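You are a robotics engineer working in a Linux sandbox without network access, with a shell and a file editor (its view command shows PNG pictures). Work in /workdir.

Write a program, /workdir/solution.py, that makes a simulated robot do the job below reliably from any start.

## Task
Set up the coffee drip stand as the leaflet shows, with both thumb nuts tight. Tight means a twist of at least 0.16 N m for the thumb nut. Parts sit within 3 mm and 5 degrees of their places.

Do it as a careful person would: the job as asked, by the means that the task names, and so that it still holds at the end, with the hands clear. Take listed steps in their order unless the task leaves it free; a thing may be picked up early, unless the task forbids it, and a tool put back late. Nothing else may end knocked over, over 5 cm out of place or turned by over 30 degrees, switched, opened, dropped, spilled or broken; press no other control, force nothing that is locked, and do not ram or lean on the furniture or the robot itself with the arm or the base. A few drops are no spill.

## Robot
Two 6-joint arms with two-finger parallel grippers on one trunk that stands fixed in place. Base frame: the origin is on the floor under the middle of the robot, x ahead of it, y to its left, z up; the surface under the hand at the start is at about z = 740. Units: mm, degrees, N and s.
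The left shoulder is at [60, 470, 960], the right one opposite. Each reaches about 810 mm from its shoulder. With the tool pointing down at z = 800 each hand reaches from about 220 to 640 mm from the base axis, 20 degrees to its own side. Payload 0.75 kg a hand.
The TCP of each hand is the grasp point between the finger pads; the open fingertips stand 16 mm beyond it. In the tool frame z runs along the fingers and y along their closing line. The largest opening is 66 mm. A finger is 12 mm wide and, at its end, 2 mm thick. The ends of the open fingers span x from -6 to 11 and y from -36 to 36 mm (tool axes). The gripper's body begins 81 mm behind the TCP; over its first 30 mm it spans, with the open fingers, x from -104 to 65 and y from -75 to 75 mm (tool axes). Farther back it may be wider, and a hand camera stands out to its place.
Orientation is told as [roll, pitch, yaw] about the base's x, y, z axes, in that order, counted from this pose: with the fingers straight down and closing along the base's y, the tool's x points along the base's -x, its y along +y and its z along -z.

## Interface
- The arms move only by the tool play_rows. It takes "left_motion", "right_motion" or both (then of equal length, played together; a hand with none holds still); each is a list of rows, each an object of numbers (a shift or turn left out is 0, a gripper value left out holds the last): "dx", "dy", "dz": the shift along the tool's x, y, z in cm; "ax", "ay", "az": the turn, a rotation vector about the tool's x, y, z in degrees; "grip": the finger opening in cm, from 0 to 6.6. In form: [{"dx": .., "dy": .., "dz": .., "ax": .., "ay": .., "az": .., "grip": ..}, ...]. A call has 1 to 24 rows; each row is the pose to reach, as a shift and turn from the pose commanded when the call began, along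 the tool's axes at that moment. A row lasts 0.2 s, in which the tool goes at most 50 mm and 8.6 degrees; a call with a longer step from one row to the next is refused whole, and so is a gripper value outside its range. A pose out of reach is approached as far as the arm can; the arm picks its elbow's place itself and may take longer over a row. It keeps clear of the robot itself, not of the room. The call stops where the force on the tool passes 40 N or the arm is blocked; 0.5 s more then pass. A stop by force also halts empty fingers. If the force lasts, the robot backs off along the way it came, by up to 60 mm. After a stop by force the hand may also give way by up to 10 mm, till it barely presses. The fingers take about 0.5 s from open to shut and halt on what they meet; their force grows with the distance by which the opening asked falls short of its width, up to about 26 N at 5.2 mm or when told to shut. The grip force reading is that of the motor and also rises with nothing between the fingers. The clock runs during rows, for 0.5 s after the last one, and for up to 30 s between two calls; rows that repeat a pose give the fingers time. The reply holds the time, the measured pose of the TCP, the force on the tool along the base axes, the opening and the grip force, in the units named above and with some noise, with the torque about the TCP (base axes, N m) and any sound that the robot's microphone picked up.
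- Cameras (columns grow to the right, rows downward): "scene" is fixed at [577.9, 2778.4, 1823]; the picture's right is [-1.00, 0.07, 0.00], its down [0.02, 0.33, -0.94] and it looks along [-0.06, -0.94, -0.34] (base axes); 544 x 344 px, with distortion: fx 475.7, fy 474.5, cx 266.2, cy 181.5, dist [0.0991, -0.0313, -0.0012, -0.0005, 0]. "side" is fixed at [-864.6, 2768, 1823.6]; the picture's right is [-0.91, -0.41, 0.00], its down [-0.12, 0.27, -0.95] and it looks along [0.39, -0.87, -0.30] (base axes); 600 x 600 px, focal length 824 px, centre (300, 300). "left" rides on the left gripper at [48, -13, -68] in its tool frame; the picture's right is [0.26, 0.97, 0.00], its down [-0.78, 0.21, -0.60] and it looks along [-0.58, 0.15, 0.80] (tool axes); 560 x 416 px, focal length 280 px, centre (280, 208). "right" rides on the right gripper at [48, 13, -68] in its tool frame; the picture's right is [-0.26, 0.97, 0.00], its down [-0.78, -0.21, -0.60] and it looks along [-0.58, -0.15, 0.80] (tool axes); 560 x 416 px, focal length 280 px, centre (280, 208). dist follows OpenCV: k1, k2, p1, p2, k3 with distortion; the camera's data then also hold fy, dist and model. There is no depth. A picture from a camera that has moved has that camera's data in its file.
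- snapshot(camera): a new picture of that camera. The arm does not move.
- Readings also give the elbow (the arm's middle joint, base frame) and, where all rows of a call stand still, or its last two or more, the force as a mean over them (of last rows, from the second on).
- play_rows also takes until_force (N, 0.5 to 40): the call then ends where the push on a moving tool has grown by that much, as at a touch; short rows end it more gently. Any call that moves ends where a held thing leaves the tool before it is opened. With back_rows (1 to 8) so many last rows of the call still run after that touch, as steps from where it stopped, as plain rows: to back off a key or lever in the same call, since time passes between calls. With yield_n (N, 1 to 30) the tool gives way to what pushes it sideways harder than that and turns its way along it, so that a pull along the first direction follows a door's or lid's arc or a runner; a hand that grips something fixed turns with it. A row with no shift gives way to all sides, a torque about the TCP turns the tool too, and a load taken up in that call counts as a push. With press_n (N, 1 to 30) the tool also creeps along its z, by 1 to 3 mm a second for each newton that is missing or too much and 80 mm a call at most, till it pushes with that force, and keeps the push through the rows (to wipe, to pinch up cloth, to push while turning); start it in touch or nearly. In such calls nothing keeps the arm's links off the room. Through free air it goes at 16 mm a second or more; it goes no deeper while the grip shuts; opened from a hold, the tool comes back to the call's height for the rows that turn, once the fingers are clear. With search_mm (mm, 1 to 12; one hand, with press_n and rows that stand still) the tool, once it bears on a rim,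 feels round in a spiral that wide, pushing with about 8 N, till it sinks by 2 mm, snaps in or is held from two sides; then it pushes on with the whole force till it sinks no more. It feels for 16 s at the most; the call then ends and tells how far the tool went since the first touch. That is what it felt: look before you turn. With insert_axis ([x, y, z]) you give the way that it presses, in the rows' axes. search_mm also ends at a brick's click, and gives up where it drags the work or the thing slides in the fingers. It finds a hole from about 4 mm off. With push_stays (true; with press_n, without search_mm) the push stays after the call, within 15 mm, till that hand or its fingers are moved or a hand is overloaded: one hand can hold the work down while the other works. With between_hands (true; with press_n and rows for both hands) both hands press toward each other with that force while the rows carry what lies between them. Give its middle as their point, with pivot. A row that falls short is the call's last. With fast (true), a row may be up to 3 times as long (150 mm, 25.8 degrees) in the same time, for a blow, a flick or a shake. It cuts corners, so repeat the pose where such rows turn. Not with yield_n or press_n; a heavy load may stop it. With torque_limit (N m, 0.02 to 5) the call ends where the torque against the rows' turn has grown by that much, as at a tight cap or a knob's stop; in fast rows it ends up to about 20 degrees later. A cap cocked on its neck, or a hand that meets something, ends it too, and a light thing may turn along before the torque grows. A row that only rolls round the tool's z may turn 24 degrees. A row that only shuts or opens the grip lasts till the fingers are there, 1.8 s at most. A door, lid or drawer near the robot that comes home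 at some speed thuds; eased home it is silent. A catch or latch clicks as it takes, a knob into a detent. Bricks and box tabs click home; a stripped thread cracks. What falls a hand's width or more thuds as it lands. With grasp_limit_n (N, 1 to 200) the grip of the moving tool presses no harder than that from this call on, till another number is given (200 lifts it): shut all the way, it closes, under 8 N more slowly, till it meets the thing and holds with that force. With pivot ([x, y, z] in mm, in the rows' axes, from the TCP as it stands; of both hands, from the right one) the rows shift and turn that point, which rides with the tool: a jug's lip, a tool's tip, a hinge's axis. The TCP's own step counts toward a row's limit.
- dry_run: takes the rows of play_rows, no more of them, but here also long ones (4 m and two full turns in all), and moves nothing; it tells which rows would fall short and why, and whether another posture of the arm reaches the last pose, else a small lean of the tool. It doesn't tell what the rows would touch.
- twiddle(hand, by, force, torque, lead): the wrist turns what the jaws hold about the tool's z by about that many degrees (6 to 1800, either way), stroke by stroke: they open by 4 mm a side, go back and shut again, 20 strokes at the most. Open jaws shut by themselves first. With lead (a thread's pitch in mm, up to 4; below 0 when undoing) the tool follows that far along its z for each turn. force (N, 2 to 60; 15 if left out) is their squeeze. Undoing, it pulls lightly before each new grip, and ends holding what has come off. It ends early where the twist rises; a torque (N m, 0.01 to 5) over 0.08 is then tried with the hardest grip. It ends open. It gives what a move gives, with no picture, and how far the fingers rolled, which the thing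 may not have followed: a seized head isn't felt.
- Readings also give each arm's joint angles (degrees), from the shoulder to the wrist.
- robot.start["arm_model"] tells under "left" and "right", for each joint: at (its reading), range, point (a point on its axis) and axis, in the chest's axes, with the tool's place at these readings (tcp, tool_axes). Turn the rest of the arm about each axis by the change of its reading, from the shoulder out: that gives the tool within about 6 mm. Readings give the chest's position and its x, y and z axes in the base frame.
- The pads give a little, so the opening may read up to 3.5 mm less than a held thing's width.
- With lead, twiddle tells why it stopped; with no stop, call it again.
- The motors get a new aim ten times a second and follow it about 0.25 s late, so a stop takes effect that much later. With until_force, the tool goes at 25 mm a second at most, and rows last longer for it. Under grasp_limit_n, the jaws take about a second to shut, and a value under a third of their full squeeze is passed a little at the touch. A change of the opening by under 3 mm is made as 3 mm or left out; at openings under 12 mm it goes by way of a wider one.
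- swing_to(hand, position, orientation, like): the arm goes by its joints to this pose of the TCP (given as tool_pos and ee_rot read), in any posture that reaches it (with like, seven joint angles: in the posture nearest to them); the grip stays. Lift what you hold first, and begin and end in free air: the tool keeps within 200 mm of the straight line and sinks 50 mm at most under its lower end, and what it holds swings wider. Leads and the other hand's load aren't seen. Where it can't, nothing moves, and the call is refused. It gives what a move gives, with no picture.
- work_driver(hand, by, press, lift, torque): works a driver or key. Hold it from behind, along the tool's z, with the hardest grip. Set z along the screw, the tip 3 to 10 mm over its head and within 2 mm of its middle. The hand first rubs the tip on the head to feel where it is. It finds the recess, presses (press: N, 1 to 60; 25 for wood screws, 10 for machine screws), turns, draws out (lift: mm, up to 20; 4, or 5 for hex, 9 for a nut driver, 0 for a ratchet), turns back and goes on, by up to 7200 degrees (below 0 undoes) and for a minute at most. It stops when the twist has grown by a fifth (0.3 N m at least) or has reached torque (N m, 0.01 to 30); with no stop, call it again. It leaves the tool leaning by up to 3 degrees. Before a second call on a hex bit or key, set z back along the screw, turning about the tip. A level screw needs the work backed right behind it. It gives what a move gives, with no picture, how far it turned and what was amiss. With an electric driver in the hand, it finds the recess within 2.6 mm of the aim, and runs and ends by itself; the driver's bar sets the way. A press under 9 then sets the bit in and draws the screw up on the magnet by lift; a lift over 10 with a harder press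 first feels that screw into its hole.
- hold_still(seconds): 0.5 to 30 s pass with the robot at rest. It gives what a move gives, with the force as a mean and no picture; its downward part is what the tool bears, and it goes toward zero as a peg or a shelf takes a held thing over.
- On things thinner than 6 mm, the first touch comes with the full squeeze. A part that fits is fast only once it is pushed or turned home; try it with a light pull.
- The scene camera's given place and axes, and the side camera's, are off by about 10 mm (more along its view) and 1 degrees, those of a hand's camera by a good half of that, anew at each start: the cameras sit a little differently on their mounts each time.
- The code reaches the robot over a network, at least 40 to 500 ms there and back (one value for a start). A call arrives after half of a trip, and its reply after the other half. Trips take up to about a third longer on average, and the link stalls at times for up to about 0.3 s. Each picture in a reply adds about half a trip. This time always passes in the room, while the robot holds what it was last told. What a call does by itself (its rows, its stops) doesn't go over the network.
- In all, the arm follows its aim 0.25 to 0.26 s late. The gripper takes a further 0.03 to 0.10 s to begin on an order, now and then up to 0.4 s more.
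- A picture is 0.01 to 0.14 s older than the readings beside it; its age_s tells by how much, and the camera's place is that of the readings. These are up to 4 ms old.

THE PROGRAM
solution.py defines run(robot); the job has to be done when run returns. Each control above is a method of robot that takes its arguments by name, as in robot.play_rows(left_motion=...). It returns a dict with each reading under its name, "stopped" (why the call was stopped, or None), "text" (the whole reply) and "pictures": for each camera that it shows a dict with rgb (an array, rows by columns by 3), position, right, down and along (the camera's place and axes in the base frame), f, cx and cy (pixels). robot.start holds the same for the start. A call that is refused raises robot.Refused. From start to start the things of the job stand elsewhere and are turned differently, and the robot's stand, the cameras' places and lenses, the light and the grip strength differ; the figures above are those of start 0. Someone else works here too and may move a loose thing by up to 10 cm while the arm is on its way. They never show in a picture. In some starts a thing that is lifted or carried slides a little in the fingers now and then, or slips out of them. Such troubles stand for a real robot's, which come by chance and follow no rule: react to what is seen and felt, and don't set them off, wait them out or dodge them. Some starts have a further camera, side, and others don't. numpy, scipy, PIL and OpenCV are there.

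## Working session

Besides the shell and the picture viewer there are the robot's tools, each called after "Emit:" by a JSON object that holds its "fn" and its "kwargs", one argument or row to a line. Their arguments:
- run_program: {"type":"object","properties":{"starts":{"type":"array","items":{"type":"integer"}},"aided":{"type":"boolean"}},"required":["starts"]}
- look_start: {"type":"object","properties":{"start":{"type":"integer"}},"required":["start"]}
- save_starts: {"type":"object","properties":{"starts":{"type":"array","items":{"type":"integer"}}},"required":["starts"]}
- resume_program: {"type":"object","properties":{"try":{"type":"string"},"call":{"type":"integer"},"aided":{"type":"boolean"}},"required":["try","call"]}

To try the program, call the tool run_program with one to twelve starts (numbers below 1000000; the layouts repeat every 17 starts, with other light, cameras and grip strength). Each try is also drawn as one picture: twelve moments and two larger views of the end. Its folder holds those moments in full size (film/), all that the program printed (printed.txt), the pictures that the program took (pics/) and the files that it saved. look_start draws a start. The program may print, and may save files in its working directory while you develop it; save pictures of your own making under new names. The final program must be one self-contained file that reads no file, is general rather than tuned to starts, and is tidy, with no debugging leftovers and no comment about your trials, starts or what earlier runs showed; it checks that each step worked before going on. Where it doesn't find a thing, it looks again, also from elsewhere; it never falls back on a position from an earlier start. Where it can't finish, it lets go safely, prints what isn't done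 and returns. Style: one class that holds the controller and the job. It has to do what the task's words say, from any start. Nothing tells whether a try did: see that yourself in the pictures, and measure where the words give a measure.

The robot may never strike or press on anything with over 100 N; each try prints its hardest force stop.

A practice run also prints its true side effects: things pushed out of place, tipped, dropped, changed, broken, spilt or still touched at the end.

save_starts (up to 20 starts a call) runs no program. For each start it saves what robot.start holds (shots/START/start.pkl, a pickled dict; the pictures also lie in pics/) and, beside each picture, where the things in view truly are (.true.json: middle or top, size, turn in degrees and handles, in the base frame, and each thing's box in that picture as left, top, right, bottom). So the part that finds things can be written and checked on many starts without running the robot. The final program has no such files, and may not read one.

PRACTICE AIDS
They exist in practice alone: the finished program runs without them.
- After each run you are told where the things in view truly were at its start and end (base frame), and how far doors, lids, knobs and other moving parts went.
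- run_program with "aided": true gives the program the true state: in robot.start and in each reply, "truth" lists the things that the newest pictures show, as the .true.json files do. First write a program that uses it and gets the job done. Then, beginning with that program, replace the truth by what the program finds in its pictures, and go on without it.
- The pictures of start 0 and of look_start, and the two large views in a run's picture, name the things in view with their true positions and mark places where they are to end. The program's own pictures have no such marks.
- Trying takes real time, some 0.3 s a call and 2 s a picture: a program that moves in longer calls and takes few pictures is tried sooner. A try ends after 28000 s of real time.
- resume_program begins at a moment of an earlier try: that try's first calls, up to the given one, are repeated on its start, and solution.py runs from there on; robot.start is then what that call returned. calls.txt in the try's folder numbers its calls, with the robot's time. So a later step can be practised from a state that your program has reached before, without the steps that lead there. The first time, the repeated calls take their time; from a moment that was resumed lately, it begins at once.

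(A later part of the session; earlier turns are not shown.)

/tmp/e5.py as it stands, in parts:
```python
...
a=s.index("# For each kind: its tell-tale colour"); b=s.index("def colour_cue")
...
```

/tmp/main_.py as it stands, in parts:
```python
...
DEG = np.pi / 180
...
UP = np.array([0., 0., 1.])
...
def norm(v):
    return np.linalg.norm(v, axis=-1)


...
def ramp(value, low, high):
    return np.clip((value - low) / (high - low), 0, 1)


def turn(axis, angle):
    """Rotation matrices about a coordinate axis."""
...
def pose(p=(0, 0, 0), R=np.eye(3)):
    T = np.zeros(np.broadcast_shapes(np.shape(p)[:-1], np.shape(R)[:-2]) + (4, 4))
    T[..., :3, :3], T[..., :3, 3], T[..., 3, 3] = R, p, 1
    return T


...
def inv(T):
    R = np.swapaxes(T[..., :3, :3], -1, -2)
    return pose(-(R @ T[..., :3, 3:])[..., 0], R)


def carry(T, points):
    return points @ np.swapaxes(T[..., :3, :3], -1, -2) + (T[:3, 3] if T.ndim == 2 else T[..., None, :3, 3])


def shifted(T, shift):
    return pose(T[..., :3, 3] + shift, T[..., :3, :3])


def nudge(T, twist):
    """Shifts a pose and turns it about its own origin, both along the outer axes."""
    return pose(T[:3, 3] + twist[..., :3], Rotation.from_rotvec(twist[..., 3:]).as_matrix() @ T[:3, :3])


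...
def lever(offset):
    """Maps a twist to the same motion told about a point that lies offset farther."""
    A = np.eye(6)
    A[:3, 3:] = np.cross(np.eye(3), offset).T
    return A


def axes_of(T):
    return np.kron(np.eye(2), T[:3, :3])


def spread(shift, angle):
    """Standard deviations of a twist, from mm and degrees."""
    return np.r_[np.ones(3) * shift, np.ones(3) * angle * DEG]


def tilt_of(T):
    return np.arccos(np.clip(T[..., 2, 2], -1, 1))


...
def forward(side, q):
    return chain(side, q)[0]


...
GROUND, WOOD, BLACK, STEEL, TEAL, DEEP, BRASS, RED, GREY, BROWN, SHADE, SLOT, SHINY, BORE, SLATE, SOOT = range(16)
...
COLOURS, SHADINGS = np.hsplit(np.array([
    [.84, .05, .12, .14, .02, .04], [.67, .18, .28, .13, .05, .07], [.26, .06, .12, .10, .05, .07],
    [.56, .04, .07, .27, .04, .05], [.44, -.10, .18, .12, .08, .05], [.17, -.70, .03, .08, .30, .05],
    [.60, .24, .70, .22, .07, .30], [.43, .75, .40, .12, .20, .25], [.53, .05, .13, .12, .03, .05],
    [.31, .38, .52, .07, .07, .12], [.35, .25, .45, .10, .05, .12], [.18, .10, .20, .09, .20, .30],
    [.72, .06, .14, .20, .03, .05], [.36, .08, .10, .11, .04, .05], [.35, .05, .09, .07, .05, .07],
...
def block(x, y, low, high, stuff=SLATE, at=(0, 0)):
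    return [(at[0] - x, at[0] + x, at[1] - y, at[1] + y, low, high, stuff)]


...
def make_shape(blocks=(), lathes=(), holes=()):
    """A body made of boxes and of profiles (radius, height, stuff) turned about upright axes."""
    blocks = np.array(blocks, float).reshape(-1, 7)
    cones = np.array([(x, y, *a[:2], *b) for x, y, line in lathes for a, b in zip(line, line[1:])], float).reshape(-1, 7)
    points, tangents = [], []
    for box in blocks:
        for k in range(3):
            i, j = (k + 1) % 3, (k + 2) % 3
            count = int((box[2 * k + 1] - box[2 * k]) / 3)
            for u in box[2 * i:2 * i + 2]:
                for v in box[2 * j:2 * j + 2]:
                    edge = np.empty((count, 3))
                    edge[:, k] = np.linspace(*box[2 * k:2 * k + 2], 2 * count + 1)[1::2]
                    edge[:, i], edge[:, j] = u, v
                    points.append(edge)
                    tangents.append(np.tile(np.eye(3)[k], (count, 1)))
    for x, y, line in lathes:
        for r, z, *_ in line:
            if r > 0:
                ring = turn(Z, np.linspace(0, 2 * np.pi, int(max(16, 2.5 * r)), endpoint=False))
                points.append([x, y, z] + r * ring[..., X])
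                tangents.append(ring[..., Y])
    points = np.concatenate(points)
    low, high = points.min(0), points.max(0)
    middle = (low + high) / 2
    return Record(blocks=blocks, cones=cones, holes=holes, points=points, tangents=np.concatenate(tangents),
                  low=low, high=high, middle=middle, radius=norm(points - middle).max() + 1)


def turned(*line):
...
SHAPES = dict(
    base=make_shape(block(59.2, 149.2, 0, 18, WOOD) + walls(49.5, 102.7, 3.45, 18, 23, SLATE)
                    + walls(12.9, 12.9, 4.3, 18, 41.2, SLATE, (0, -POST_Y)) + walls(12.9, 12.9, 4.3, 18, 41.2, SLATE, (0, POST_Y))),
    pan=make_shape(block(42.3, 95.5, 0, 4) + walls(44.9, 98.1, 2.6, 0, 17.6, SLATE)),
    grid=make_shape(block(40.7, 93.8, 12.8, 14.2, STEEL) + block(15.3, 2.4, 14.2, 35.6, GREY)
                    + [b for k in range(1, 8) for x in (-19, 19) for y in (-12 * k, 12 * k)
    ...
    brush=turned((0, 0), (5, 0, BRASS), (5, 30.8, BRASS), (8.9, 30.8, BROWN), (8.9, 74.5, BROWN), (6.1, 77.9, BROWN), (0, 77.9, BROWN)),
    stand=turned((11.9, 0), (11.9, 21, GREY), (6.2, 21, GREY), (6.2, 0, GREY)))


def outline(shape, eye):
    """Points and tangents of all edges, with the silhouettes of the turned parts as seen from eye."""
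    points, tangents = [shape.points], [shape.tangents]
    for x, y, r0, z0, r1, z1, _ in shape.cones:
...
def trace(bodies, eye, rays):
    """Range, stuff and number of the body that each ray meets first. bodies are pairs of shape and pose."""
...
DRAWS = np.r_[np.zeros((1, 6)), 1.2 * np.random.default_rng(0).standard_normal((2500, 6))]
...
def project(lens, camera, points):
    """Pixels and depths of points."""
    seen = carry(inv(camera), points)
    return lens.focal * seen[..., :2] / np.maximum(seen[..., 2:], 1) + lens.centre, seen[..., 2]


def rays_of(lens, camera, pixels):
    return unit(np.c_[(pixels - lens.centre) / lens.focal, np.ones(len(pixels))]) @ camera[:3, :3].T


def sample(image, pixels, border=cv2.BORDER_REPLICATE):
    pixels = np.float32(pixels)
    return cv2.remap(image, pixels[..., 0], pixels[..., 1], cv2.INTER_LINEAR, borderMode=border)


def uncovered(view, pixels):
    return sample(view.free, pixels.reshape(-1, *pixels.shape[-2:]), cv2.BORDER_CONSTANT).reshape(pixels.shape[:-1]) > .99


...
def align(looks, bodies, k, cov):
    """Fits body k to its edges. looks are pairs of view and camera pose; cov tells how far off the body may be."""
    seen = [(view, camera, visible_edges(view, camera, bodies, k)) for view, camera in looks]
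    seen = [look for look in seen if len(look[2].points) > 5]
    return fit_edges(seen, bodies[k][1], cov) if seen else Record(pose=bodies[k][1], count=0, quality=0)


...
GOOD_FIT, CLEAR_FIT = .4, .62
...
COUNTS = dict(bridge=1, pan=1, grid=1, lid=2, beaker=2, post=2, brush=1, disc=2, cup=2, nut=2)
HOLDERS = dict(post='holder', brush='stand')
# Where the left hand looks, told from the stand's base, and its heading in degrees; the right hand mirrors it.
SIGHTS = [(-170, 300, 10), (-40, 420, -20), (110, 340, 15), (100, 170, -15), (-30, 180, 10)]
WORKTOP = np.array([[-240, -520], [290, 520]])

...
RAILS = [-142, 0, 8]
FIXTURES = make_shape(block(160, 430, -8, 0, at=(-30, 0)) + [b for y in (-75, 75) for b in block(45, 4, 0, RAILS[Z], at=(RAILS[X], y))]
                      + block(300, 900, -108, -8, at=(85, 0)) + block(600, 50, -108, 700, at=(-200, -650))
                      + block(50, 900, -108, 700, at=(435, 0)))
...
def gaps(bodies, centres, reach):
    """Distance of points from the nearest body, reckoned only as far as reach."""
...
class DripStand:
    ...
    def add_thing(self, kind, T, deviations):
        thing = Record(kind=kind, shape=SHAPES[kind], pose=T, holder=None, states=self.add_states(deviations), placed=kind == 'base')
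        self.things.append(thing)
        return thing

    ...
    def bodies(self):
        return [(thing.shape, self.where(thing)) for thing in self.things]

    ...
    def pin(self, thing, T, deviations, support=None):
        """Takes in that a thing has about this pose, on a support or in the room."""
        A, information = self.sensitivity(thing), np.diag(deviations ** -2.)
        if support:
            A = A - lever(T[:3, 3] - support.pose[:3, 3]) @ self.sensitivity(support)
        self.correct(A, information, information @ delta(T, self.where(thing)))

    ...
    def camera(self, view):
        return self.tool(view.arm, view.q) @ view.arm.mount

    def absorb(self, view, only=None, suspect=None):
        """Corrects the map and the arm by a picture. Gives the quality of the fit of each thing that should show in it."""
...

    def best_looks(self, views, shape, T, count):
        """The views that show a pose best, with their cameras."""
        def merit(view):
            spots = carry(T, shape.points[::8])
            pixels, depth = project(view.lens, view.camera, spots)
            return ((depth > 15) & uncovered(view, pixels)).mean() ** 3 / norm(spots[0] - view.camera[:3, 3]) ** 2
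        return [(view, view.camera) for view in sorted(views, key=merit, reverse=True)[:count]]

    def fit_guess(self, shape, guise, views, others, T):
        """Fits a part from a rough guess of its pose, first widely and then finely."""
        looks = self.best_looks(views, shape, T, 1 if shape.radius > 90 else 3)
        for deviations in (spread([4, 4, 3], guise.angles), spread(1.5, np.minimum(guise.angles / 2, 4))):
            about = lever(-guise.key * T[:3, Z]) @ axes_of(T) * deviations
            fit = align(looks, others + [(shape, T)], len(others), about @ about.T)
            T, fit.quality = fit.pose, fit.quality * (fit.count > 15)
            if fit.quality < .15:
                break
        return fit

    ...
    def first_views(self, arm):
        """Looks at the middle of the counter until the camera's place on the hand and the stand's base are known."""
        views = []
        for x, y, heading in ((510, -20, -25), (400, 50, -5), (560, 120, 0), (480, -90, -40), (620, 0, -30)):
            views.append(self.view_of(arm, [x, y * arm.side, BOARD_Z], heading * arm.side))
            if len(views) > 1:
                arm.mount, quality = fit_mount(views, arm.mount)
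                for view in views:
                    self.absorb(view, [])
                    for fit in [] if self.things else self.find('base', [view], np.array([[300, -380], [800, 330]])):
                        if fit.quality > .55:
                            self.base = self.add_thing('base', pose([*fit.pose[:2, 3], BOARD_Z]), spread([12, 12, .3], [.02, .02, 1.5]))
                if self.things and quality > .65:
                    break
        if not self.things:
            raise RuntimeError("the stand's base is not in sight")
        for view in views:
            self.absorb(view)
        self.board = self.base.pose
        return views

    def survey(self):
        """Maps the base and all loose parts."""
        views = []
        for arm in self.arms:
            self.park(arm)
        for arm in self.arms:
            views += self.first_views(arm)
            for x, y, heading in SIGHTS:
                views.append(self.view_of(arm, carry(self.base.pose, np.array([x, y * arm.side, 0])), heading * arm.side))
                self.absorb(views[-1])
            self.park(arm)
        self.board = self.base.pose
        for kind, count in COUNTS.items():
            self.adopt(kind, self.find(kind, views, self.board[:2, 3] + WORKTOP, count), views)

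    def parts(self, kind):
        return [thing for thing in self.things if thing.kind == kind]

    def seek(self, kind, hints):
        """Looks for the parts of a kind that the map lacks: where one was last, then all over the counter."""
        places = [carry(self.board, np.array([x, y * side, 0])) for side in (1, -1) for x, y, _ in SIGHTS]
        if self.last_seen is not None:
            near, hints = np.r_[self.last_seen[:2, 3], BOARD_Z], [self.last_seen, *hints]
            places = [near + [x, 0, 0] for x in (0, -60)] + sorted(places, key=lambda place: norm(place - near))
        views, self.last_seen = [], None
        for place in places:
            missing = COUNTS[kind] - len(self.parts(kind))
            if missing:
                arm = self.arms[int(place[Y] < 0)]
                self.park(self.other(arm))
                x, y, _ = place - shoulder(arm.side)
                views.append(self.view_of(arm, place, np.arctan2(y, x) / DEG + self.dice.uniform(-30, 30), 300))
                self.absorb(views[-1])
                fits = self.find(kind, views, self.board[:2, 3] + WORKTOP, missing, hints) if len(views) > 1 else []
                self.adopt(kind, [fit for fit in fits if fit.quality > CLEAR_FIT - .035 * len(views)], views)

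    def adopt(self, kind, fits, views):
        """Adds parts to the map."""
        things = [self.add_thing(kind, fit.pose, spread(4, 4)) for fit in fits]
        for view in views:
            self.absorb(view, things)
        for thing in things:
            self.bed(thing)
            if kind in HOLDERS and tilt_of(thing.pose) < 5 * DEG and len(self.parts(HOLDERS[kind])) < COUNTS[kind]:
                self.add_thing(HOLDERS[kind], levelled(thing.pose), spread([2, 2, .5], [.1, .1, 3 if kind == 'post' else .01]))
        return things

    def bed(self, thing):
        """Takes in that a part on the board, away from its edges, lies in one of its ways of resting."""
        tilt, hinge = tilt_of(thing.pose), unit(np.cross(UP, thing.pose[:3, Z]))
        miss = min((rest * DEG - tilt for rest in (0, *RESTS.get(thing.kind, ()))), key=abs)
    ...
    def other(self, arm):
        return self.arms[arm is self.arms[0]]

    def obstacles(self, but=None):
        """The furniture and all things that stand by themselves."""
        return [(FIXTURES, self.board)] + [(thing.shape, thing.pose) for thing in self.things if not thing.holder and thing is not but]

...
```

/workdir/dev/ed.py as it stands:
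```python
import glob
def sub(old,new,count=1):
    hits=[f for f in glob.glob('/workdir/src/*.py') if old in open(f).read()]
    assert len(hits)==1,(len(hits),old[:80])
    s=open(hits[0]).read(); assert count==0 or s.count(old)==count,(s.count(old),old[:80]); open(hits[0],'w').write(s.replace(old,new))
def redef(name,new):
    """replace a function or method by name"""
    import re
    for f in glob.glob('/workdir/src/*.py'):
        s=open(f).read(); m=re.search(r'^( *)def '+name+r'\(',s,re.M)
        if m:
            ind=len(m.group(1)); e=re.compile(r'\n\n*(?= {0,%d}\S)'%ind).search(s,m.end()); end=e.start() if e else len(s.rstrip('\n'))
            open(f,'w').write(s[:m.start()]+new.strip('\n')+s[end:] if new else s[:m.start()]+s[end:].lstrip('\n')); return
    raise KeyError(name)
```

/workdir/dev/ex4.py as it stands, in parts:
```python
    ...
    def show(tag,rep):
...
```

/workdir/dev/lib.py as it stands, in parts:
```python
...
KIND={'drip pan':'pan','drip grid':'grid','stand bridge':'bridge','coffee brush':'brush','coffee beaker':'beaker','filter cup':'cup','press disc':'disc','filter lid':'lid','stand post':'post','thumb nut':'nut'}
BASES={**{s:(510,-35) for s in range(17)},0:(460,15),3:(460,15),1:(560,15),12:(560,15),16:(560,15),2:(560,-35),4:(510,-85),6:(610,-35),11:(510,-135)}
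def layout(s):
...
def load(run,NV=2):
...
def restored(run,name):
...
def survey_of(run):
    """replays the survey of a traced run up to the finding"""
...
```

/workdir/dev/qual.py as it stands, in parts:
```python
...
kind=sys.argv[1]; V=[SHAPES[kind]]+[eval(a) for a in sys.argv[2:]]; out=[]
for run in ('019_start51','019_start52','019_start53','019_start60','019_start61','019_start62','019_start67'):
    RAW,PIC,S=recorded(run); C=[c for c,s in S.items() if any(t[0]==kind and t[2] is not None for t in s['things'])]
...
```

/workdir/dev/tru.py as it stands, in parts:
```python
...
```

```bash
cd /workdir && cat > dev/moved.py <<'E'
"""moved.py run : loose things that truly stand elsewhere than at the start, before they were taken"""
exec(open('/workdir/dev/lib.py').read())
for run in sorted(glob.glob(f'/workdir/runs/{sys.argv[1]}*')):
    R=pickle.load(open(run+'/trace.pkl','rb'))['raw']; s=int(run.split('start')[1]); L=layout(s); seen=set(); out=[]
    takes=[(int(l.split()[0]),l.split()[3]) for l in open(run+'/log.txt') if ' TAKE ' in l]
    for c,(n,kw,rep) in enumerate(R,1):
        for t in (rep.get('truth') or []) if n=='snapshot' else []:
            k=KIND.get(t['name'])
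            if not k: continue
            d=min([norm(np.array(t['centre'])-l['centre']) for l in L if l['kind']==k] or [0]); first=min([a for a,b in takes if b==k] or [9999])
            if d>4 and c<first+8 and (k,) not in seen: seen.add((k,)); out.append(f"{k}@{c}(first take {first}) d{d:.0f} {t['centre']}")
    print(run[-2:],*out,sep=' | ')
E
python3 dev/moved.py 019; python3 dev/moved.py 017; python3 dev/tru.py 019_start66 beaker; echo; python3 dev/tru.py 019_start61 beaker; echo; grep -E "TAKE beaker|not where" runs/019_start66/log.txt runs/019_start61/log.txt | cut -c1-150
```

```text
51
52 | cup@744(first take 741) d81 [490.0, -354.0, 777.0]
53 | disc@665(first take 753) d4 [359.0, -316.0, 764.0]
55
57
59
60
61 | beaker@146(first take 142) d88 [560.0, 173.0, 785.0]
62 | bridge@98(first take 317) d10 [377.0, -139.0, 762.0]
63
66 | post@49(first take 289) d5 [495.0, 370.0, 825.0]
67 | disc@5(first take 752) d248 [595.0, -413.0, 767.0]
34 | grid@85(first take 81) d42 [508.0, -245.0, 766.0]
37 | disc@197(first take 9999) d52 [378.0, -226.0, 767.0]
39
41
5 beaker [472, 180, 785] -90.0  | 5 beaker [472, 270, 785] -90.0  | 138 beaker [472, 269, 785] -90.0  | 218 beaker [471, 180, 800] -90.0  | 222 beaker [506, -85, 834] -150.0  | 225 beaker [507, -85, 834] -150.0  | 239 beaker [509, -88, 821] -149.0  | 245 beaker [471, 198, 785] -80.0  | 273 beaker [471, 198, 798] -80.0  | 277 beaker [509, 18, 836] -64.0 1 | 280 beaker [510, 18, 837] -64.0 1 | 287 beaker [511, 17, 821] -64.0  | 
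5 beaker [472, 180, 785] -90.0  | 5 beaker [455, 262, 785] -25.0  | 146 beaker [560, 173, 785] -84.0  | 166 beaker [559, 174, 797] -84.0  | 170 beaker [512, -87, 840] -69.0 1 | 173 beaker [511, -87, 839] -69.0 1 | 177 beaker [511, -87, 840] -69.0 1 | 187 beaker [512, -87, 821] -69.0  | 206 beaker [456, 260, 804] -25.0 1 | 210 beaker [509, 19, 841] -115.0 1 | 213 beaker [510, 18, 842] -115.0 1 | 220 beaker [511, 18, 821] -115.0  | 
runs/019_start66/log.txt: 201   356 TAKE beaker left  cost 1.5 at [468.4 181.7 747.7] tilt 0 grip [-3.   5.2 52.7] lean 45 heading 30
runs/019_start66/log.txt: 241   420 TAKE beaker left  cost 0.3 at [467.6 271.4 747.8] tilt 0 grip [-1.8  3.1 50.8] lean 22 heading 31
runs/019_start66/log.txt: 245   432 SETBACK RuntimeError('the beaker is not where it was')
runs/019_start66/log.txt: 259   462 TAKE beaker left  cost 0.3 at [467.3 198.6 747.9] tilt 1 grip [ 3.5  0.  50.8] lean 23 heading -90
runs/019_start66/log.txt: 332   592 SETBACK RuntimeError('the post is not where it was')
runs/019_start66/log.txt: 396   718 SETBACK RuntimeError('the post is not where it was')
runs/019_start61/log.txt: 142   310 TAKE beaker left  cost 1.7 at [471.3 177.  747.5] tilt 0 grip [-3.   5.2 52.7] lean 45 heading 29
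runs/019_start61/log.txt: 146   322 SETBACK RuntimeError('the beaker is not where it was')
runs/019_start61/log.txt: 154   336 TAKE beaker left  cost 1.5 at [558.9 168.8 747.9] tilt 0 grip [ 5.8  1.6 52.7] lean 45 heading -75
runs/019_start61/log.txt: 194   426 TAKE beaker left  cost 0.3 at [454.3 259.4 747.9] tilt 0 grip [-1.8  3.1 50.8] lean 23 heading 30
runs/019_start61/log.txt: 264   572 SETBACK RuntimeError('the post is not where it was')
runs/019_start61/log.txt: 690  1606 SETBACK RuntimeError('the cup is not where it was')
```

```bash
cd /workdir && cat > src/d_finding.py <<'E'
# ---------------------------------------------------------------- finding parts by colour

BOARD_Z = 748.
BOARD, COUNTER_EDGE = np.array([[-190, -430], [130, 430]]), -215
CELL = 2.
# The tilts at which parts come to rest.
RESTS = dict(beaker=(85.7, 180), cup=(90, 180), disc=(115.8, 180), lid=(139.9, 180), nut=(42.4, 90, 180), brush=(90,), post=(90,))


def make_guise(colour, heights, extent, key=None):
    """How a part may show: its tell-tale colour, the heights and half the extent of that, and how far up the part's axis it lies."""
    return Record(colour=colour, heights=heights, extent=extent, key=key or np.mean(heights))


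# Each kind as it shows standing, and fallen over.
GUISES = dict(
    base=[make_guise('warm', [18], (59, 149))], bridge=[make_guise('warm', [18], (29, 148), 10)],
    pan=[make_guise('dark', [9], (45, 98))], grid=[make_guise('steel', [14], (41, 94))], nut=[make_guise('brass', [12], 13, 9)],
    beaker=[make_guise('teal', [65], 26), make_guise('teal', [40], 28, 45)],
    cup=[make_guise('steel', [35, 55], 26), make_guise('steel', [40], 26, 35)],
    disc=[make_guise('red', [33], 8), make_guise('red', [9], 8, 30)],
    lid=[make_guise('dark', [9], 28), make_guise('dark', [20], 25, 5)],
    post=[make_guise('dark', [40, 80, 120], 8), make_guise('dark', [10], (8, 65), 65)],
    brush=[make_guise('brown', [45, 70], 9), make_guise('brown', [11], (9, 24), 54)])


def colour_cue(soft, sharp, name):
    """How much each pixel looks like a named colour, from 0 to 1."""
    light, redness, yellowness = np.moveaxis(soft, -1, 0)
    warmth = redness + yellowness / 2
    if name == 'steel':
        grain = cv2.blur(np.abs(sharp[..., 0] - light), (7, 7))
        return np.maximum(ramp(light, .75, .55), ramp(grain, .015, .035)) * ramp(warmth, .25, .19)
    return dict(warm=ramp(warmth, .15, .23) * ramp(light, .15, .3), brass=ramp(yellowness, .2, .5) * ramp(redness, .55, .45),
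                teal=ramp(redness, -.02, -.22), red=ramp(redness, .4, .55), brown=ramp(warmth, .32, .5) * ramp(light, .55, .45),
                dark=ramp(light, .58, .44) * ramp(np.abs(redness), .27, .18))[name]


def lattice(columns, rows):
    return np.indices((columns, rows)).T.reshape(-1, 2)


def mosaic(views, cues, weights, region, height):
    """The mean of the cues over all views, laid onto a level plane."""
    size = tuple(np.int32((region[1] - region[0]) / CELL))
    total = 0
    for view, cue, weight in zip(views, cues, weights):
        K = np.c_[np.eye(3, 2) * view.lens.focal, [*view.lens.centre, 1]]
        H = K @ inv(view.camera)[:3] @ [[CELL, 0, region[0][X]], [0, CELL, region[0][Y]], [0, 0, height], [0, 0, 1]]
        total = total + cv2.warpPerspective(np.float32(np.dstack([cue * weight, weight])), H, size, flags=cv2.WARP_INVERSE_MAP | cv2.INTER_LINEAR)
    return total[..., 0] / (total[..., 1] + .05)


def unexplained(view, bodies, colour):
    """How much each pixel counts in the search for a colour: not where known bodies have it, and little if seen aslant."""
    size = np.array(view.free.shape[::-1])
    rays = rays_of(view.lens, view.camera, 4 * lattice(*size // 4) + 1.5)
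    tones = COLOURS[trace(bodies, view.camera[:3, 3], rays)[1]].reshape(-1, size[X] // 4, 3)
    known = cv2.dilate(np.uint8(colour_cue(tones, tones, colour) > .1), np.ones((3, 3), np.uint8))
    return view.free * cv2.resize((1 - known) * ramp(-rays[:, Z], .4, 1).reshape(known.shape) ** 2, tuple(size))


def colour_seeds(guise, views, weights, base, region, level, count):
    """The likeliest places for a part in some guise, leaving out the leaflet: score, point and turn. The region is told from base."""
    heights, extent = guise.heights, guise.extent
    cues = [colour_cue(view.soft, view.tones, guise.colour) for view in views]
    plan = np.mean([mosaic(views, cues, weights, base + region, level + height) for height in heights], 0)
    reach = int((norm(np.ravel(extent)) + 12) / CELL)
    cells = CELL * (np.indices((2 * reach + 1,) * 2).T - reach)
    yaws, scores = np.arange(-90, 90, 5 if np.ndim(extent) else 180) * DEG, []
    for yaw in yaws:
        beyond = (np.abs(cells @ turn(Z, yaw)[:2, :2]) - extent).max(2) if np.ndim(extent) else norm(cells) - extent
        inside, around = beyond < 0, (beyond > 3) & (beyond < 12)
        scores.append(cv2.filter2D(plan, -1, inside / inside.sum() - .8 * around / around.sum(), borderType=cv2.BORDER_CONSTANT))
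    best, seeds = np.max(scores, 0), []
    x, y = (region[0] + CELL * np.indices(best.shape[::-1]).T).transpose(2, 0, 1)
    best[(x > 158) & (np.abs(y) < x + 130) | (x < COUNTER_EDGE)] = -1
    for _ in range(count):
        row, column = np.unravel_index(best.argmax(), best.shape)
        point = np.r_[base + [x[row, column], y[row, column]], level + np.mean(heights)]
        seeds.append((best[row, column], point, yaws[np.argmax([score[row, column] for score in scores])]))
        cv2.circle(best, (int(column), int(row)), int((np.min(extent) + 10) / CELL), -1, -1)
    return seeds


def guesses(shape, key, tilt, point, yaw, floor):
    """Poses of a part that rests on a floor at some tilt, with the height key of its axis over a point."""
    headings = np.arange(0, 360, 30 if tilt % 180 else 360) * DEG
    R = turn(Z, yaw + headings) @ turn(X, tilt * DEG)
    T = pose(point - key * R[..., Z], R)
    return shifted(T, np.outer(floor - carry(T, shape.points)[..., Z].min(1), UP))


def colour_patch(view, bodies, middle, radius):
    """Rays of a view round a place, with the odds on each for every stuff against what the known bodies would show."""
    centre, depth = project(view.lens, view.camera, middle)
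    pixels = centre + view.lens.focal * radius / max(depth, radius) * (lattice(49, 49) / 24 - 1)
    free, tones = uncovered(view, pixels), sample(view.tones, pixels[None])[0]
    rays = rays_of(view.lens, view.camera, pixels[free])
    far, stuff, _ = trace(bodies, view.camera[:3, 3], rays)
    likely = -3.5 * np.log(1 + (((tones[free, None] - COLOURS) / SHADINGS) ** 2).sum(-1) / 4) - np.log(SHADINGS.prod(1))
    return Record(eye=view.camera[:3, 3], rays=rays, far=far, odds=np.tanh((likely - likely[np.arange(len(rays)), stuff, None]) / 3))


def backing(patches, shape, T):
    """How far the colours bear out a pose: the sum of the odds over all rays that would meet the part, and their mean."""
    odds = []
    for patch in patches:
        far, stuff, _ = trace([(shape, T)], patch.eye, patch.rays)
        odds.extend(patch.odds[far < patch.far, stuff[far < patch.far]])
    return sum(odds), sum(odds) / (len(odds) + 5)


def swaying(shape, T, size):
    """Turns six even draws into a twist that moves a part's outline by about so many mm."""
    return lever(-T[:3, :3] @ shape.middle) @ axes_of(T) * np.r_[np.full(3, size), np.minimum(size * shape.sway, 25 * DEG)]


def climb(patches, shape, T):
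    """Moves a pose, free in all directions, to where the colours bear it out best."""
    for size, draws in zip((14, 11, 8, 6, 4, 3), DRAWS[:288].reshape(6, -1, 6)):
        twists = draws @ swaying(shape, T, size / 1.2).T
        T = nudge(T, twists[np.argsort([backing(patches, shape, moved)[0] for moved in nudge(T, twists)])[-7:]].mean(0))
    return T


def beyond_board(point):
    """How far a point, told from the stand's base, lies outside the board's edges."""
    return (np.abs(point[..., :2] - BOARD.mean(0)) - (BOARD[1] - BOARD.mean(0))).max(-1)


E
python3 - <<'E'
exec(open('/workdir/dev/ed.py').read())
sub('''    middle = (low + high) / 2
    return Record(blocks=blocks, cones=cones, holes=holes, points=points, tangents=np.concatenate(tangents),
                  low=low, high=high, middle=middle, radius=norm(points - middle).max() + 1)
''','''    middle = (low + high) / 2
    sway = np.array([1, 1, len(blocks) > 0]) / norm(np.cross(np.eye(3)[:, None], points - middle)).max(1)
    return Record(blocks=blocks, lathes=lathes, cones=cones, holes=holes, points=points, tangents=np.concatenate(tangents),
                  low=low, high=high, middle=middle, radius=norm(points - middle).max() + 1, sway=sway)
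''')
sub('''(6.2, 21, GREY), (6.2, 0, GREY)))
''','''(6.2, 21, GREY), (6.2, 0, GREY)))
# What some parts stand in at the start, and the shapes of both together.
HOLDERS = dict(post='holder', brush='stand')
IN_HOLDER = {kind: make_shape([*SHAPES[kind].blocks, *SHAPES[holder].blocks], [*SHAPES[kind].lathes, *SHAPES[holder].lathes])
             for kind, holder in HOLDERS.items()}
''')
sub("HOLDERS = dict(post='holder', brush='stand')\n# Where the left","# Where the left")
sub("block(160, 430, -8, 0, at=(-30, 0))","block(160, 430, -108, 0, at=(-30, 0))")
redef('best_looks','''
    def best_views(self, views, shape, T):
        """The three views that show a pose best, and how much of it they show together."""
        spots = carry(T, shape.points[::8])
        seen = [project(view.lens, view.camera, spots) for view in views]
        shares = np.array([((depth > 15) & uncovered(view, pixels)).mean() for view, (pixels, depth) in zip(views, seen)])
        best = np.argsort(shares ** 3 / [norm(spots[0] - view.camera[:3, 3]) ** 2 for view in views])[:-4:-1]
        return [views[k] for k in best], shares[best].sum()
''')
redef('fit_guess','''
    def fit_guess(self, shape, T, views, others, patches):
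        """Fits a part from a rough guess of its pose. The quality is marked down for wrong colours, scant sight and lack of a footing."""
        for size in (4, 1.5):
            about = swaying(shape, T, size)
            fit = align([(view, view.camera) for view in views[:1 if shape.radius > 90 else 3]], others + [(shape, T)], len(others), about @ about.T)
            T = fit.pose
            if fit.quality < .15:
                break
        gap = gaps([(FIXTURES, self.board), *others], carry(T, shape.points), 40).min()
        fit.quality *= (ramp(backing(patches, shape, T)[1], .05, .25) * ramp(self.best_views(views, shape, T)[1], .4, .8) * (fit.count > 15)
                        * ramp(abs(gap) - shape.radius / 20, 14, 5) * (carry(inv(self.board) @ T, shape.middle)[X] > COUNTER_EDGE))
        fit.shape, fit.merit = shape, (fit.quality - .3) * np.sqrt(fit.count)
        return fit
''')
redef('fit_at','''
    def fit_best(self, groups, views, others):
        """The best fit from groups of guesses about one part, each a shape and its poses."""
        shape, T = groups[0][0], groups[0][1][0]
        views = self.best_views(views, shape, T)[0]
        patches = [colour_patch(view, others, carry(T, shape.middle), 1.25 * shape.radius + 20) for view in views]
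        starts = [sorted(((*backing(patches, shape, T), shape, T) for T in poses), key=lambda start: -start[0]) for shape, poses in groups]
        starts.sort(key=lambda group: -group[0][0])
        fits = [self.fit_guess(shape, T, views, others, patches) for group in starts for total, mean, shape, T in group[:2]
                if total > .55 * starts[0][0][0] and mean > .1]
        if fits and max(fit.quality for fit in fits) < CLEAR_FIT:
            fits += [self.fit_guess(shape, climb(patches, shape, T), views, others, patches) for (*_, shape, T), *_ in starts[:3]]
        return max(fits, key=lambda fit: fit.merit, default=Record(quality=0))

    def guesses_at(self, kind, key, point, yaw):
        """All the ways in which a part may rest on what lies under a point."""
        eye = point + 50 * UP
        floor = eye[Z] - min(trace(self.obstacles(), eye, -UP[None])[0][0], 150)
        tilts = (0, 18, *RESTS[kind]) if kind in RESTS else (0,)
        return ([(SHAPES[kind], guesses(SHAPES[kind], key, tilt, point, yaw, floor)) for tilt in tilts]
                + [(IN_HOLDER[kind], guesses(IN_HOLDER[kind], key, 0, point, yaw, floor)) for name in IN_HOLDER if name == kind])
''')
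redef('find','''
    def find(self, kind, views, count=1, hints=()):
        """Fits of parts of a kind that the views show and the map lacks, best first. Hints are poses to try first."""
        shape, known, found = SHAPES[kind], self.bodies(), []
        fits = [self.fit_best([(shape, [T])], views, known) for T in hints]
        weights = [unexplained(view, known, GUISES[kind][0].colour) for view in views]
        levels = [(WORKTOP, BOARD_Z)] + [(ON_BRIDGE, bridge.pose[Z, 3] + 12) for bridge in self.parts('bridge') if bridge.placed]
        for region, level in levels:
            for guise in GUISES[kind]:
                for score, point, yaw in colour_seeds(guise, views, weights, self.board[:2, 3], region, level, count + 3):
                    clear = [(fit.shape, fit.pose) for fit in fits if fit.quality > CLEAR_FIT]
                    if score > .1 and len(clear) < count:
                        fits.append(self.fit_best(self.guesses_at(kind, guise.key, point, yaw), views, known + clear))
        for fit in sorted((fit for fit in fits if fit.quality > GOOD_FIT), key=lambda fit: -fit.quality):
            taken = [other.pose for other in found + self.parts(kind)]
            if all(norm((fit.pose - T)[:3] @ [*shape.middle, 1]) > 1.4 * shape.high[X] for T in taken):
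                found.append(fit)
        return found[:count]
''')
sub("self.find('base', [view], np.array([[300, -380], [800, 330]]))","self.find('base', [view])")
sub("self.find(kind, views, self.board[:2, 3] + WORKTOP, count)","self.find(kind, views, count)")
sub("self.find(kind, views, self.board[:2, 3] + WORKTOP, missing, hints)","self.find(kind, views, missing, hints)")
sub("WORKTOP = np.array([[-240, -520], [290, 520]])","WORKTOP, ON_BRIDGE = np.array([[-240, -520], [290, 520]]), np.array([[-70, -190], [70, 190]])")
redef('adopt','''
    def adopt(self, kind, fits, views):
        """Adds parts to the map, with what they stand in."""
        things = [self.add_thing(kind, fit.pose, spread(4, 4)) for fit in fits]
        for thing, fit in zip(things, fits):
            if fit.shape is not thing.shape and len(self.parts(HOLDERS[kind])) < COUNTS[kind]:
                holder = self.add_thing(HOLDERS[kind], fit.pose, spread(20, 20))
                self.pin(holder, fit.pose, spread(.6, [.6, .6, 2]), thing)
        for view in views:
            self.absorb(view, things)
        for thing in things:
            self.bed(thing)
        return things
''')
E
cat > dev/t3.py <<'E'
"""t3.py runs : the finder on recorded surveys"""
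exec(open('/workdir/dev/lib.py').read())
def centre(t): return carry(t.pose,UP*t.shape.high[2]/2)
for run in sys.argv[1:]:
    s=int(run.split('start')[1]); t0=time.time(); out=[]
    if run<'009':
        j,V=load(run); L=layout(s)
        for v in V: j.absorb(v)
        f=j.find('base',V[:1]); j.base=j.add_thing('base',pose([*f[0].pose[:2,3],748]),spread([12,12,.1],[.02,.02,1.5])); out=[f'base q{f[0].quality:.2f}']
        for v in V: j.absorb(v)
        j.board=j.base.pose
    else:
        j,V,L=survey_of(run)
        k=restored(run,'pan'); k.things=[]; k.base=None; k.board=pose([500,0,BOARD_Z])
        for v in V[:2]:
            u=Record(**vars(v)); u.camera=forward(1,v.q)@v.arm.mount; f=k.find('base',[u]); out.append(f'base:{f[0].quality:.2f}' if f else 'NOBASE')
    for kind,n in COUNTS.items():
        F=j.find(kind,V,n)
        for t,f in zip(j.adopt(kind,F,V),F): t.q=f.quality
        if len(F)<n: out.append(f'MISSING {kind}')
    W=pose([*BASES[s%17],748])@inv(j.base.pose)
    for t in j.things[1:]:
        if t.kind not in COUNTS: continue
        c=carry(W,centre(t)); g=min((l for l in L if l['kind']==t.kind),key=lambda l:norm(l['centre']-c)); e=c-g['centre']; dt=tilt_of(t.pose)/DEG-g['tilt']
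        out.append(f"{t.kind[:3]}:{t.q:.2f}"+(f"[{e.round(0)} t{tilt_of(t.pose)/DEG:.0f}/{g['tilt']}]" if norm(e)>5 or abs(dt)>5 else ''))
    print(s,f'{time.time()-t0:.0f}s h{len(j.parts("holder"))}{len(j.parts("stand"))}',*out,flush=True)
E
cat > dev/par.sh <<'E'
#!/bin/bash
# par.sh script args... : splits the args over two processes
s=$1; shift; a=(); b=(); k=0; for x in "$@"; do if ((k++%2)); then b+=($x); else a+=($x); fi; done
export OMP_NUM_THREADS=1 OPENBLAS_NUM_THREADS=1
python3 $s "${a[@]}" > /tmp/o1 2>&1 & sleep 1; python3 $s "${b[@]}" > /tmp/o2 2>&1; wait; cat /tmp/o1 /tmp/o2
E
chmod +x dev/par.sh; dev/par.sh dev/t3.py 019_start{62,66,55,51,63,57}
```

```text
62 23s h21 base:0.78 NOBASE bri:0.66 pan:0.89 gri:0.74 lid:0.82 lid:0.62 bea:0.67 bea:0.64 pos:0.76 pos:0.76 bru:0.77 dis:0.80 dis:0.70 cup:0.64 cup:0.53 nut:0.84 nut:0.71
55 25s h21 NOBASE NOBASE bri:0.57 pan:0.87 gri:0.77 lid:0.86 lid:0.83 bea:0.70 bea:0.66 pos:0.73 pos:0.73 bru:0.79 dis:0.82 dis:0.77 cup:0.64 cup:0.57 nut:0.82[[-0. -1.  0.] t15/10] nut:0.63
63 35s h21 base:0.74 base:0.58 bri:0.70 pan:0.91 gri:0.77[[ 1. -1. -8.] t2/3] lid:0.84 lid:0.71 bea:0.69 bea:0.65 pos:0.77 pos:0.69 bru:0.82 dis:0.78 dis:0.68 cup:0.64 cup:0.62 nut:0.82 nut:0.54[[-3. -0. -3.] t35/49]
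66 31s h21 base:0.83 base:0.78 bri:0.64 pan:0.88 gri:0.76 lid:0.79 lid:0.77 bea:0.69 bea:0.67 pos:0.73 pos:0.72 bru:0.81 dis:0.77 dis:0.75 cup:0.56 cup:0.56 nut:0.82 nut:0.66
51 24s h21 base:0.52 base:0.90 bri:0.65 pan:0.95 gri:0.72 lid:0.83 lid:0.83 bea:0.73 bea:0.68 pos:0.76 pos:0.71 bru:0.79 dis:0.81 dis:0.70 cup:0.63 cup:0.58 nut:0.84 nut:0.81
57 33s h21 base:0.70 base:0.43 bri:0.70 pan:0.95 gri:0.75 lid:0.67 lid:0.63 bea:0.74 bea:0.68 pos:0.77 pos:0.74 bru:0.70 dis:0.77 dis:0.69 cup:0.53 cup:0.50 nut:0.82 nut:0.51[[-6.  1.  3.] t118/59]
```

```bash
cd /workdir && python3 - <<'E'
exec(open('/workdir/dev/lib.py').read())
old=DripStand.fit_guess
def fg(s,shape,T,views,others,patches):
    f=old(s,shape,T,views,others,patches); T=f.pose
    print('   ',f'q{f.quality:.2f} m{f.merit:.1f} n{f.count:.0f} share{backing(patches,shape,T)[1]:.2f} tot{backing(patches,shape,T)[0]:.0f} cover{s.best_views(views,shape,T)[1]:.2f} gap{gaps([(FIXTURES,s.board),*others],carry(T,shape.points),40).min():.1f}',T[:3,3].round(),f'{tilt_of(T)/DEG:.0f}'); return f
DripStand.fit_guess=fg
for run in ('019_start55','019_start62'):
    j,V,L=survey_of(run); k=restored(run,'pan'); k.things=[]; k.base=None; k.board=pose([500,0,BOARD_Z])
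    for v in V[:2]:
        print(run); u=Record(**vars(v)); u.camera=forward(1,v.q)@v.arm.mount; f=k.find('base',[u])
j,V,L=survey_of('019_start57'); print([t for t in L if t['kind']=='nut']); j.find('nut',V,2)
E
```

```text
019_start55
    q0.17 m-3.2 n615 share0.94 tot332 cover0.86 gap-20.2 [502. -64. 736.] 4
    q0.18 m-2.9 n609 share0.94 tot332 cover0.86 gap-20.1 [502. -63. 736.] 4
    q0.15 m-3.8 n627 share0.48 tot181 cover0.93 gap-15.8 [500.   6. 740.] 4
    q0.06 m-5.4 n494 share0.48 tot202 cover0.66 gap-0.1 [468.  13. 769.] 8
    q0.13 m-4.0 n573 share0.70 tot223 cover0.77 gap-15.7 [ 503. -130.  737.] 4
    q0.00 m-7.3 n597 share0.84 tot334 cover0.86 gap-24.7 [500. -64. 736.] 11
    q0.12 m-4.3 n560 share0.30 tot119 cover0.87 gap-6.4 [495.  78. 749.] 7
    q0.02 m-6.6 n542 share0.42 tot170 cover0.78 gap-20.0 [484.  45. 755.] 13
019_start55
    q0.09 m-4.4 n445 share0.93 tot207 cover0.64 gap-20.5 [500. -64. 736.] 4
    q0.20 m-2.1 n426 share0.95 tot207 cover0.64 gap-18.0 [502. -65. 732.] 2
    q0.13 m-3.6 n441 share0.47 tot130 cover0.69 gap-16.0 [499.   5. 739.] 4
    q0.00 m-6.7 n493 share0.49 tot129 cover0.73 gap-53.7 [509. -11. 722.] 19
    q0.04 m-5.8 n486 share0.36 tot113 cover0.72 gap-10.0 [419.  28. 745.] 3
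    q0.03 m-5.4 n406 share0.49 tot151 cover0.62 gap-2.2 [395.  15. 757.] 4
    q0.03 m-6.0 n507 share0.17 tot71 cover0.74 gap-7.8 [398. -58. 746.] 6
    q0.01 m-7.0 n583 share0.22 tot88 cover0.81 gap-21.3 [405. -64. 742.] 6
019_start62
    q0.78 m11.2 n544 share0.93 tot330 cover0.83 gap-7.4 [ 513. -132.  746.] 2
019_start62
    q0.05 m-5.6 n514 share0.14 tot48 cover0.73 gap-8.7 [463. -41. 743.] 2
    q0.00 m-6.1 n410 share0.20 tot64 cover0.71 gap-37.7 [456. -49. 737.] 11
    q0.27 m-0.7 n397 share0.92 tot159 cover0.55 gap-7.1 [ 513. -132.  745.] 2
    q0.11 m-3.7 n376 share0.89 tot151 cover0.54 gap-16.5 [ 513. -136.  748.] 6
    q0.02 m-5.3 n353 share0.34 tot62 cover0.46 gap-6.1 [341. -97. 746.] 2
    q0.00 m-5.7 n360 share0.54 tot85 cover0.40 gap-18.2 [ 342. -130.  742.] 7
[{'name': 'thumb nut', 'centre': [501.0, 152.0, 755.0], 'size': [28.0, 28.0, 15.0], 'yaw': -49.0, 'tilt': 0, 'foot_top_z': [748.0, 763.0], 'kind': 'nut'}, {'name': 'thumb nut', 'centre': [414.0, 148.0, 753.0], 'size': [28.0, 28.0, 15.0], 'yaw': -87.0, 'tilt': 59, 'foot_top_z': [734.0, 771.0], 'kind': 'nut'}]
    q0.56 m3.2 n151 share0.78 tot644 cover2.95 gap4.5 [494. 153. 753.] 4
    q0.50 m2.5 n157 share0.80 tot651 cover2.95 gap3.1 [495. 153. 752.] 5
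    q0.42 m1.5 n174 share0.79 tot634 cover3.00 gap1.4 [499. 155. 752.] 20
    q0.50 m2.3 n143 share0.79 tot637 cover2.95 gap2.3 [496. 160. 754.] 34
    q0.53 m2.9 n150 share0.81 tot656 cover2.95 gap1.7 [495. 154. 750.] 4
    q0.47 m2.4 n199 share0.81 tot641 cover3.00 gap4.7 [494. 153. 770.] 168
    q0.32 m0.3 n131 share0.82 tot559 cover3.00 gap-0.1 [507. 154. 760.] 80
    q0.30 m0.0 n177 share0.83 tot607 cover3.00 gap-2.7 [488. 151. 763.] 110
    q0.49 m2.3 n158 share0.79 tot645 cover2.95 gap2.6 [496. 153. 751.] 6
    q0.45 m2.0 n189 share0.82 tot630 cover3.00 gap-0.6 [499. 157. 750.] 23
    q0.52 m2.7 n150 share0.82 tot661 cover2.95 gap2.0 [495. 154. 750.] 3
    q0.42 m1.3 n111 share0.82 tot503 cover2.47 gap-0.5 [398. 149. 747.] 45
    q0.39 m1.0 n118 share0.76 tot527 cover2.58 gap0.6 [400. 157. 747.] 43
    q0.40 m1.1 n122 share0.80 tot522 cover2.53 gap0.9 [399. 151. 745.] 37
    q0.40 m1.0 n118 share0.79 tot497 cover2.47 gap0.4 [398. 149. 746.] 40
    q0.39 m1.1 n134 share0.82 tot420 cover2.32 gap-0.5 [395. 147. 753.] 87
    q0.42 m1.3 n119 share0.86 tot552 cover2.42 gap-0.7 [396. 152. 757.] 110
    q0.38 m0.9 n121 share0.78 tot520 cover2.53 gap0.6 [399. 151. 745.] 34
    q0.28 m-0.2 n166 share0.69 tot510 cover2.74 gap0.2 [405. 149. 765.] 169
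    q0.35 m0.6 n122 share0.79 tot516 cover2.47 gap2.8 [398. 151. 748.] 39
    q0.40 m1.1 n123 share0.80 tot521 cover2.53 gap1.0 [399. 151. 745.] 37
    q0.37 m0.8 n132 share0.82 tot433 cover2.32 gap-1.0 [395. 146. 752.] 88
    q0.28 m-0.2 n101 share0.63 tot366 cover3.00 gap5.0 [ 463. -421.  768.] 96
    q0.24 m-0.7 n123 share0.60 tot341 cover3.00 gap4.7 [ 479. -416.  768.] 95
    q0.15 m-1.6 n114 share0.36 tot268 cover3.00 gap3.4 [ 467. -424.  758.] 51
    q0.16 m-1.5 n111 share0.45 tot338 cover3.00 gap3.5 [ 478. -429.  762.] 67
    q0.12 m-2.0 n116 share0.33 tot256 cover3.00 gap2.5 [ 469. -425.  754.] 33
    q0.12 m-2.0 n120 share0.36 tot277 cover3.00 gap3.3 [ 468. -424.  755.] 32
    q0.00 m-3.2 n116 share0.91 tot576 cover3.00 gap22.6 [ 461. -416.  785.] 95
    q0.00 m-3.3 n120 share0.83 tot494 cover3.00 gap16.9 [ 462. -419.  777.] 75
    q0.00 m-3.4 n129 share0.48 tot436 cover3.00 gap19.5 [ 472. -415.  772.] 35
    q0.18 m-1.4 n120 share0.36 tot207 cover2.95 gap3.6 [ 498. -322.  765.] 85
    q0.10 m-2.2 n119 share0.30 tot155 cover2.74 gap-0.6 [ 480. -335.  759.] 73
    q0.17 m-1.4 n108 share0.37 tot227 cover2.95 gap-3.8 [ 482. -323.  753.] 58
    q0.14 m-1.7 n122 share0.29 tot209 cover2.74 gap4.4 [ 481. -324.  758.] 44
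    q0.13 m-1.9 n125 share0.26 tot190 cover2.89 gap3.7 [ 493. -329.  758.] 49
    q0.06 m-2.7 n133 share0.21 tot149 cover2.95 gap-7.6 [ 498. -330.  746.] 45
    q0.12 m-2.1 n136 share0.24 tot176 cover2.89 gap-2.5 [ 493. -323.  749.] 27
    q0.14 m-2.1 n168 share0.30 tot208 cover2.79 gap0.8 [ 484. -333.  769.] 137
    q0.13 m-1.8 n114 share0.42 tot239 cover2.95 gap-2.7 [ 498. -318.  759.] 92
    q0.09 m-2.2 n112 share0.48 tot263 cover2.89 gap0.8 [ 484. -330.  761.] 78
    q0.15 m-1.8 n135 share0.35 tot236 cover2.95 gap0.2 [ 498. -325.  758.] 66
    q0.21 m-1.0 n111 share0.38 tot197 cover3.00 gap2.4 [442. 270. 764.] 89
    q0.14 m-1.6 n101 share0.39 tot199 cover3.00 gap2.1 [444. 273. 764.] 92
    q0.10 m-2.2 n121 share0.20 tot136 cover3.00 gap3.9 [443. 270. 757.] 43
    q0.09 m-2.2 n108 share0.21 tot146 cover3.00 gap4.3 [444. 268. 757.] 39
    q0.10 m-2.4 n154 share0.24 tot174 cover3.00 gap8.8 [439. 259. 772.] 98
    q0.11 m-2.0 n117 share0.38 tot188 cover3.00 gap2.5 [442. 271. 762.] 76
    q0.14 m-1.7 n114 share0.26 tot149 cover3.00 gap-2.7 [449. 260. 750.] 43
```

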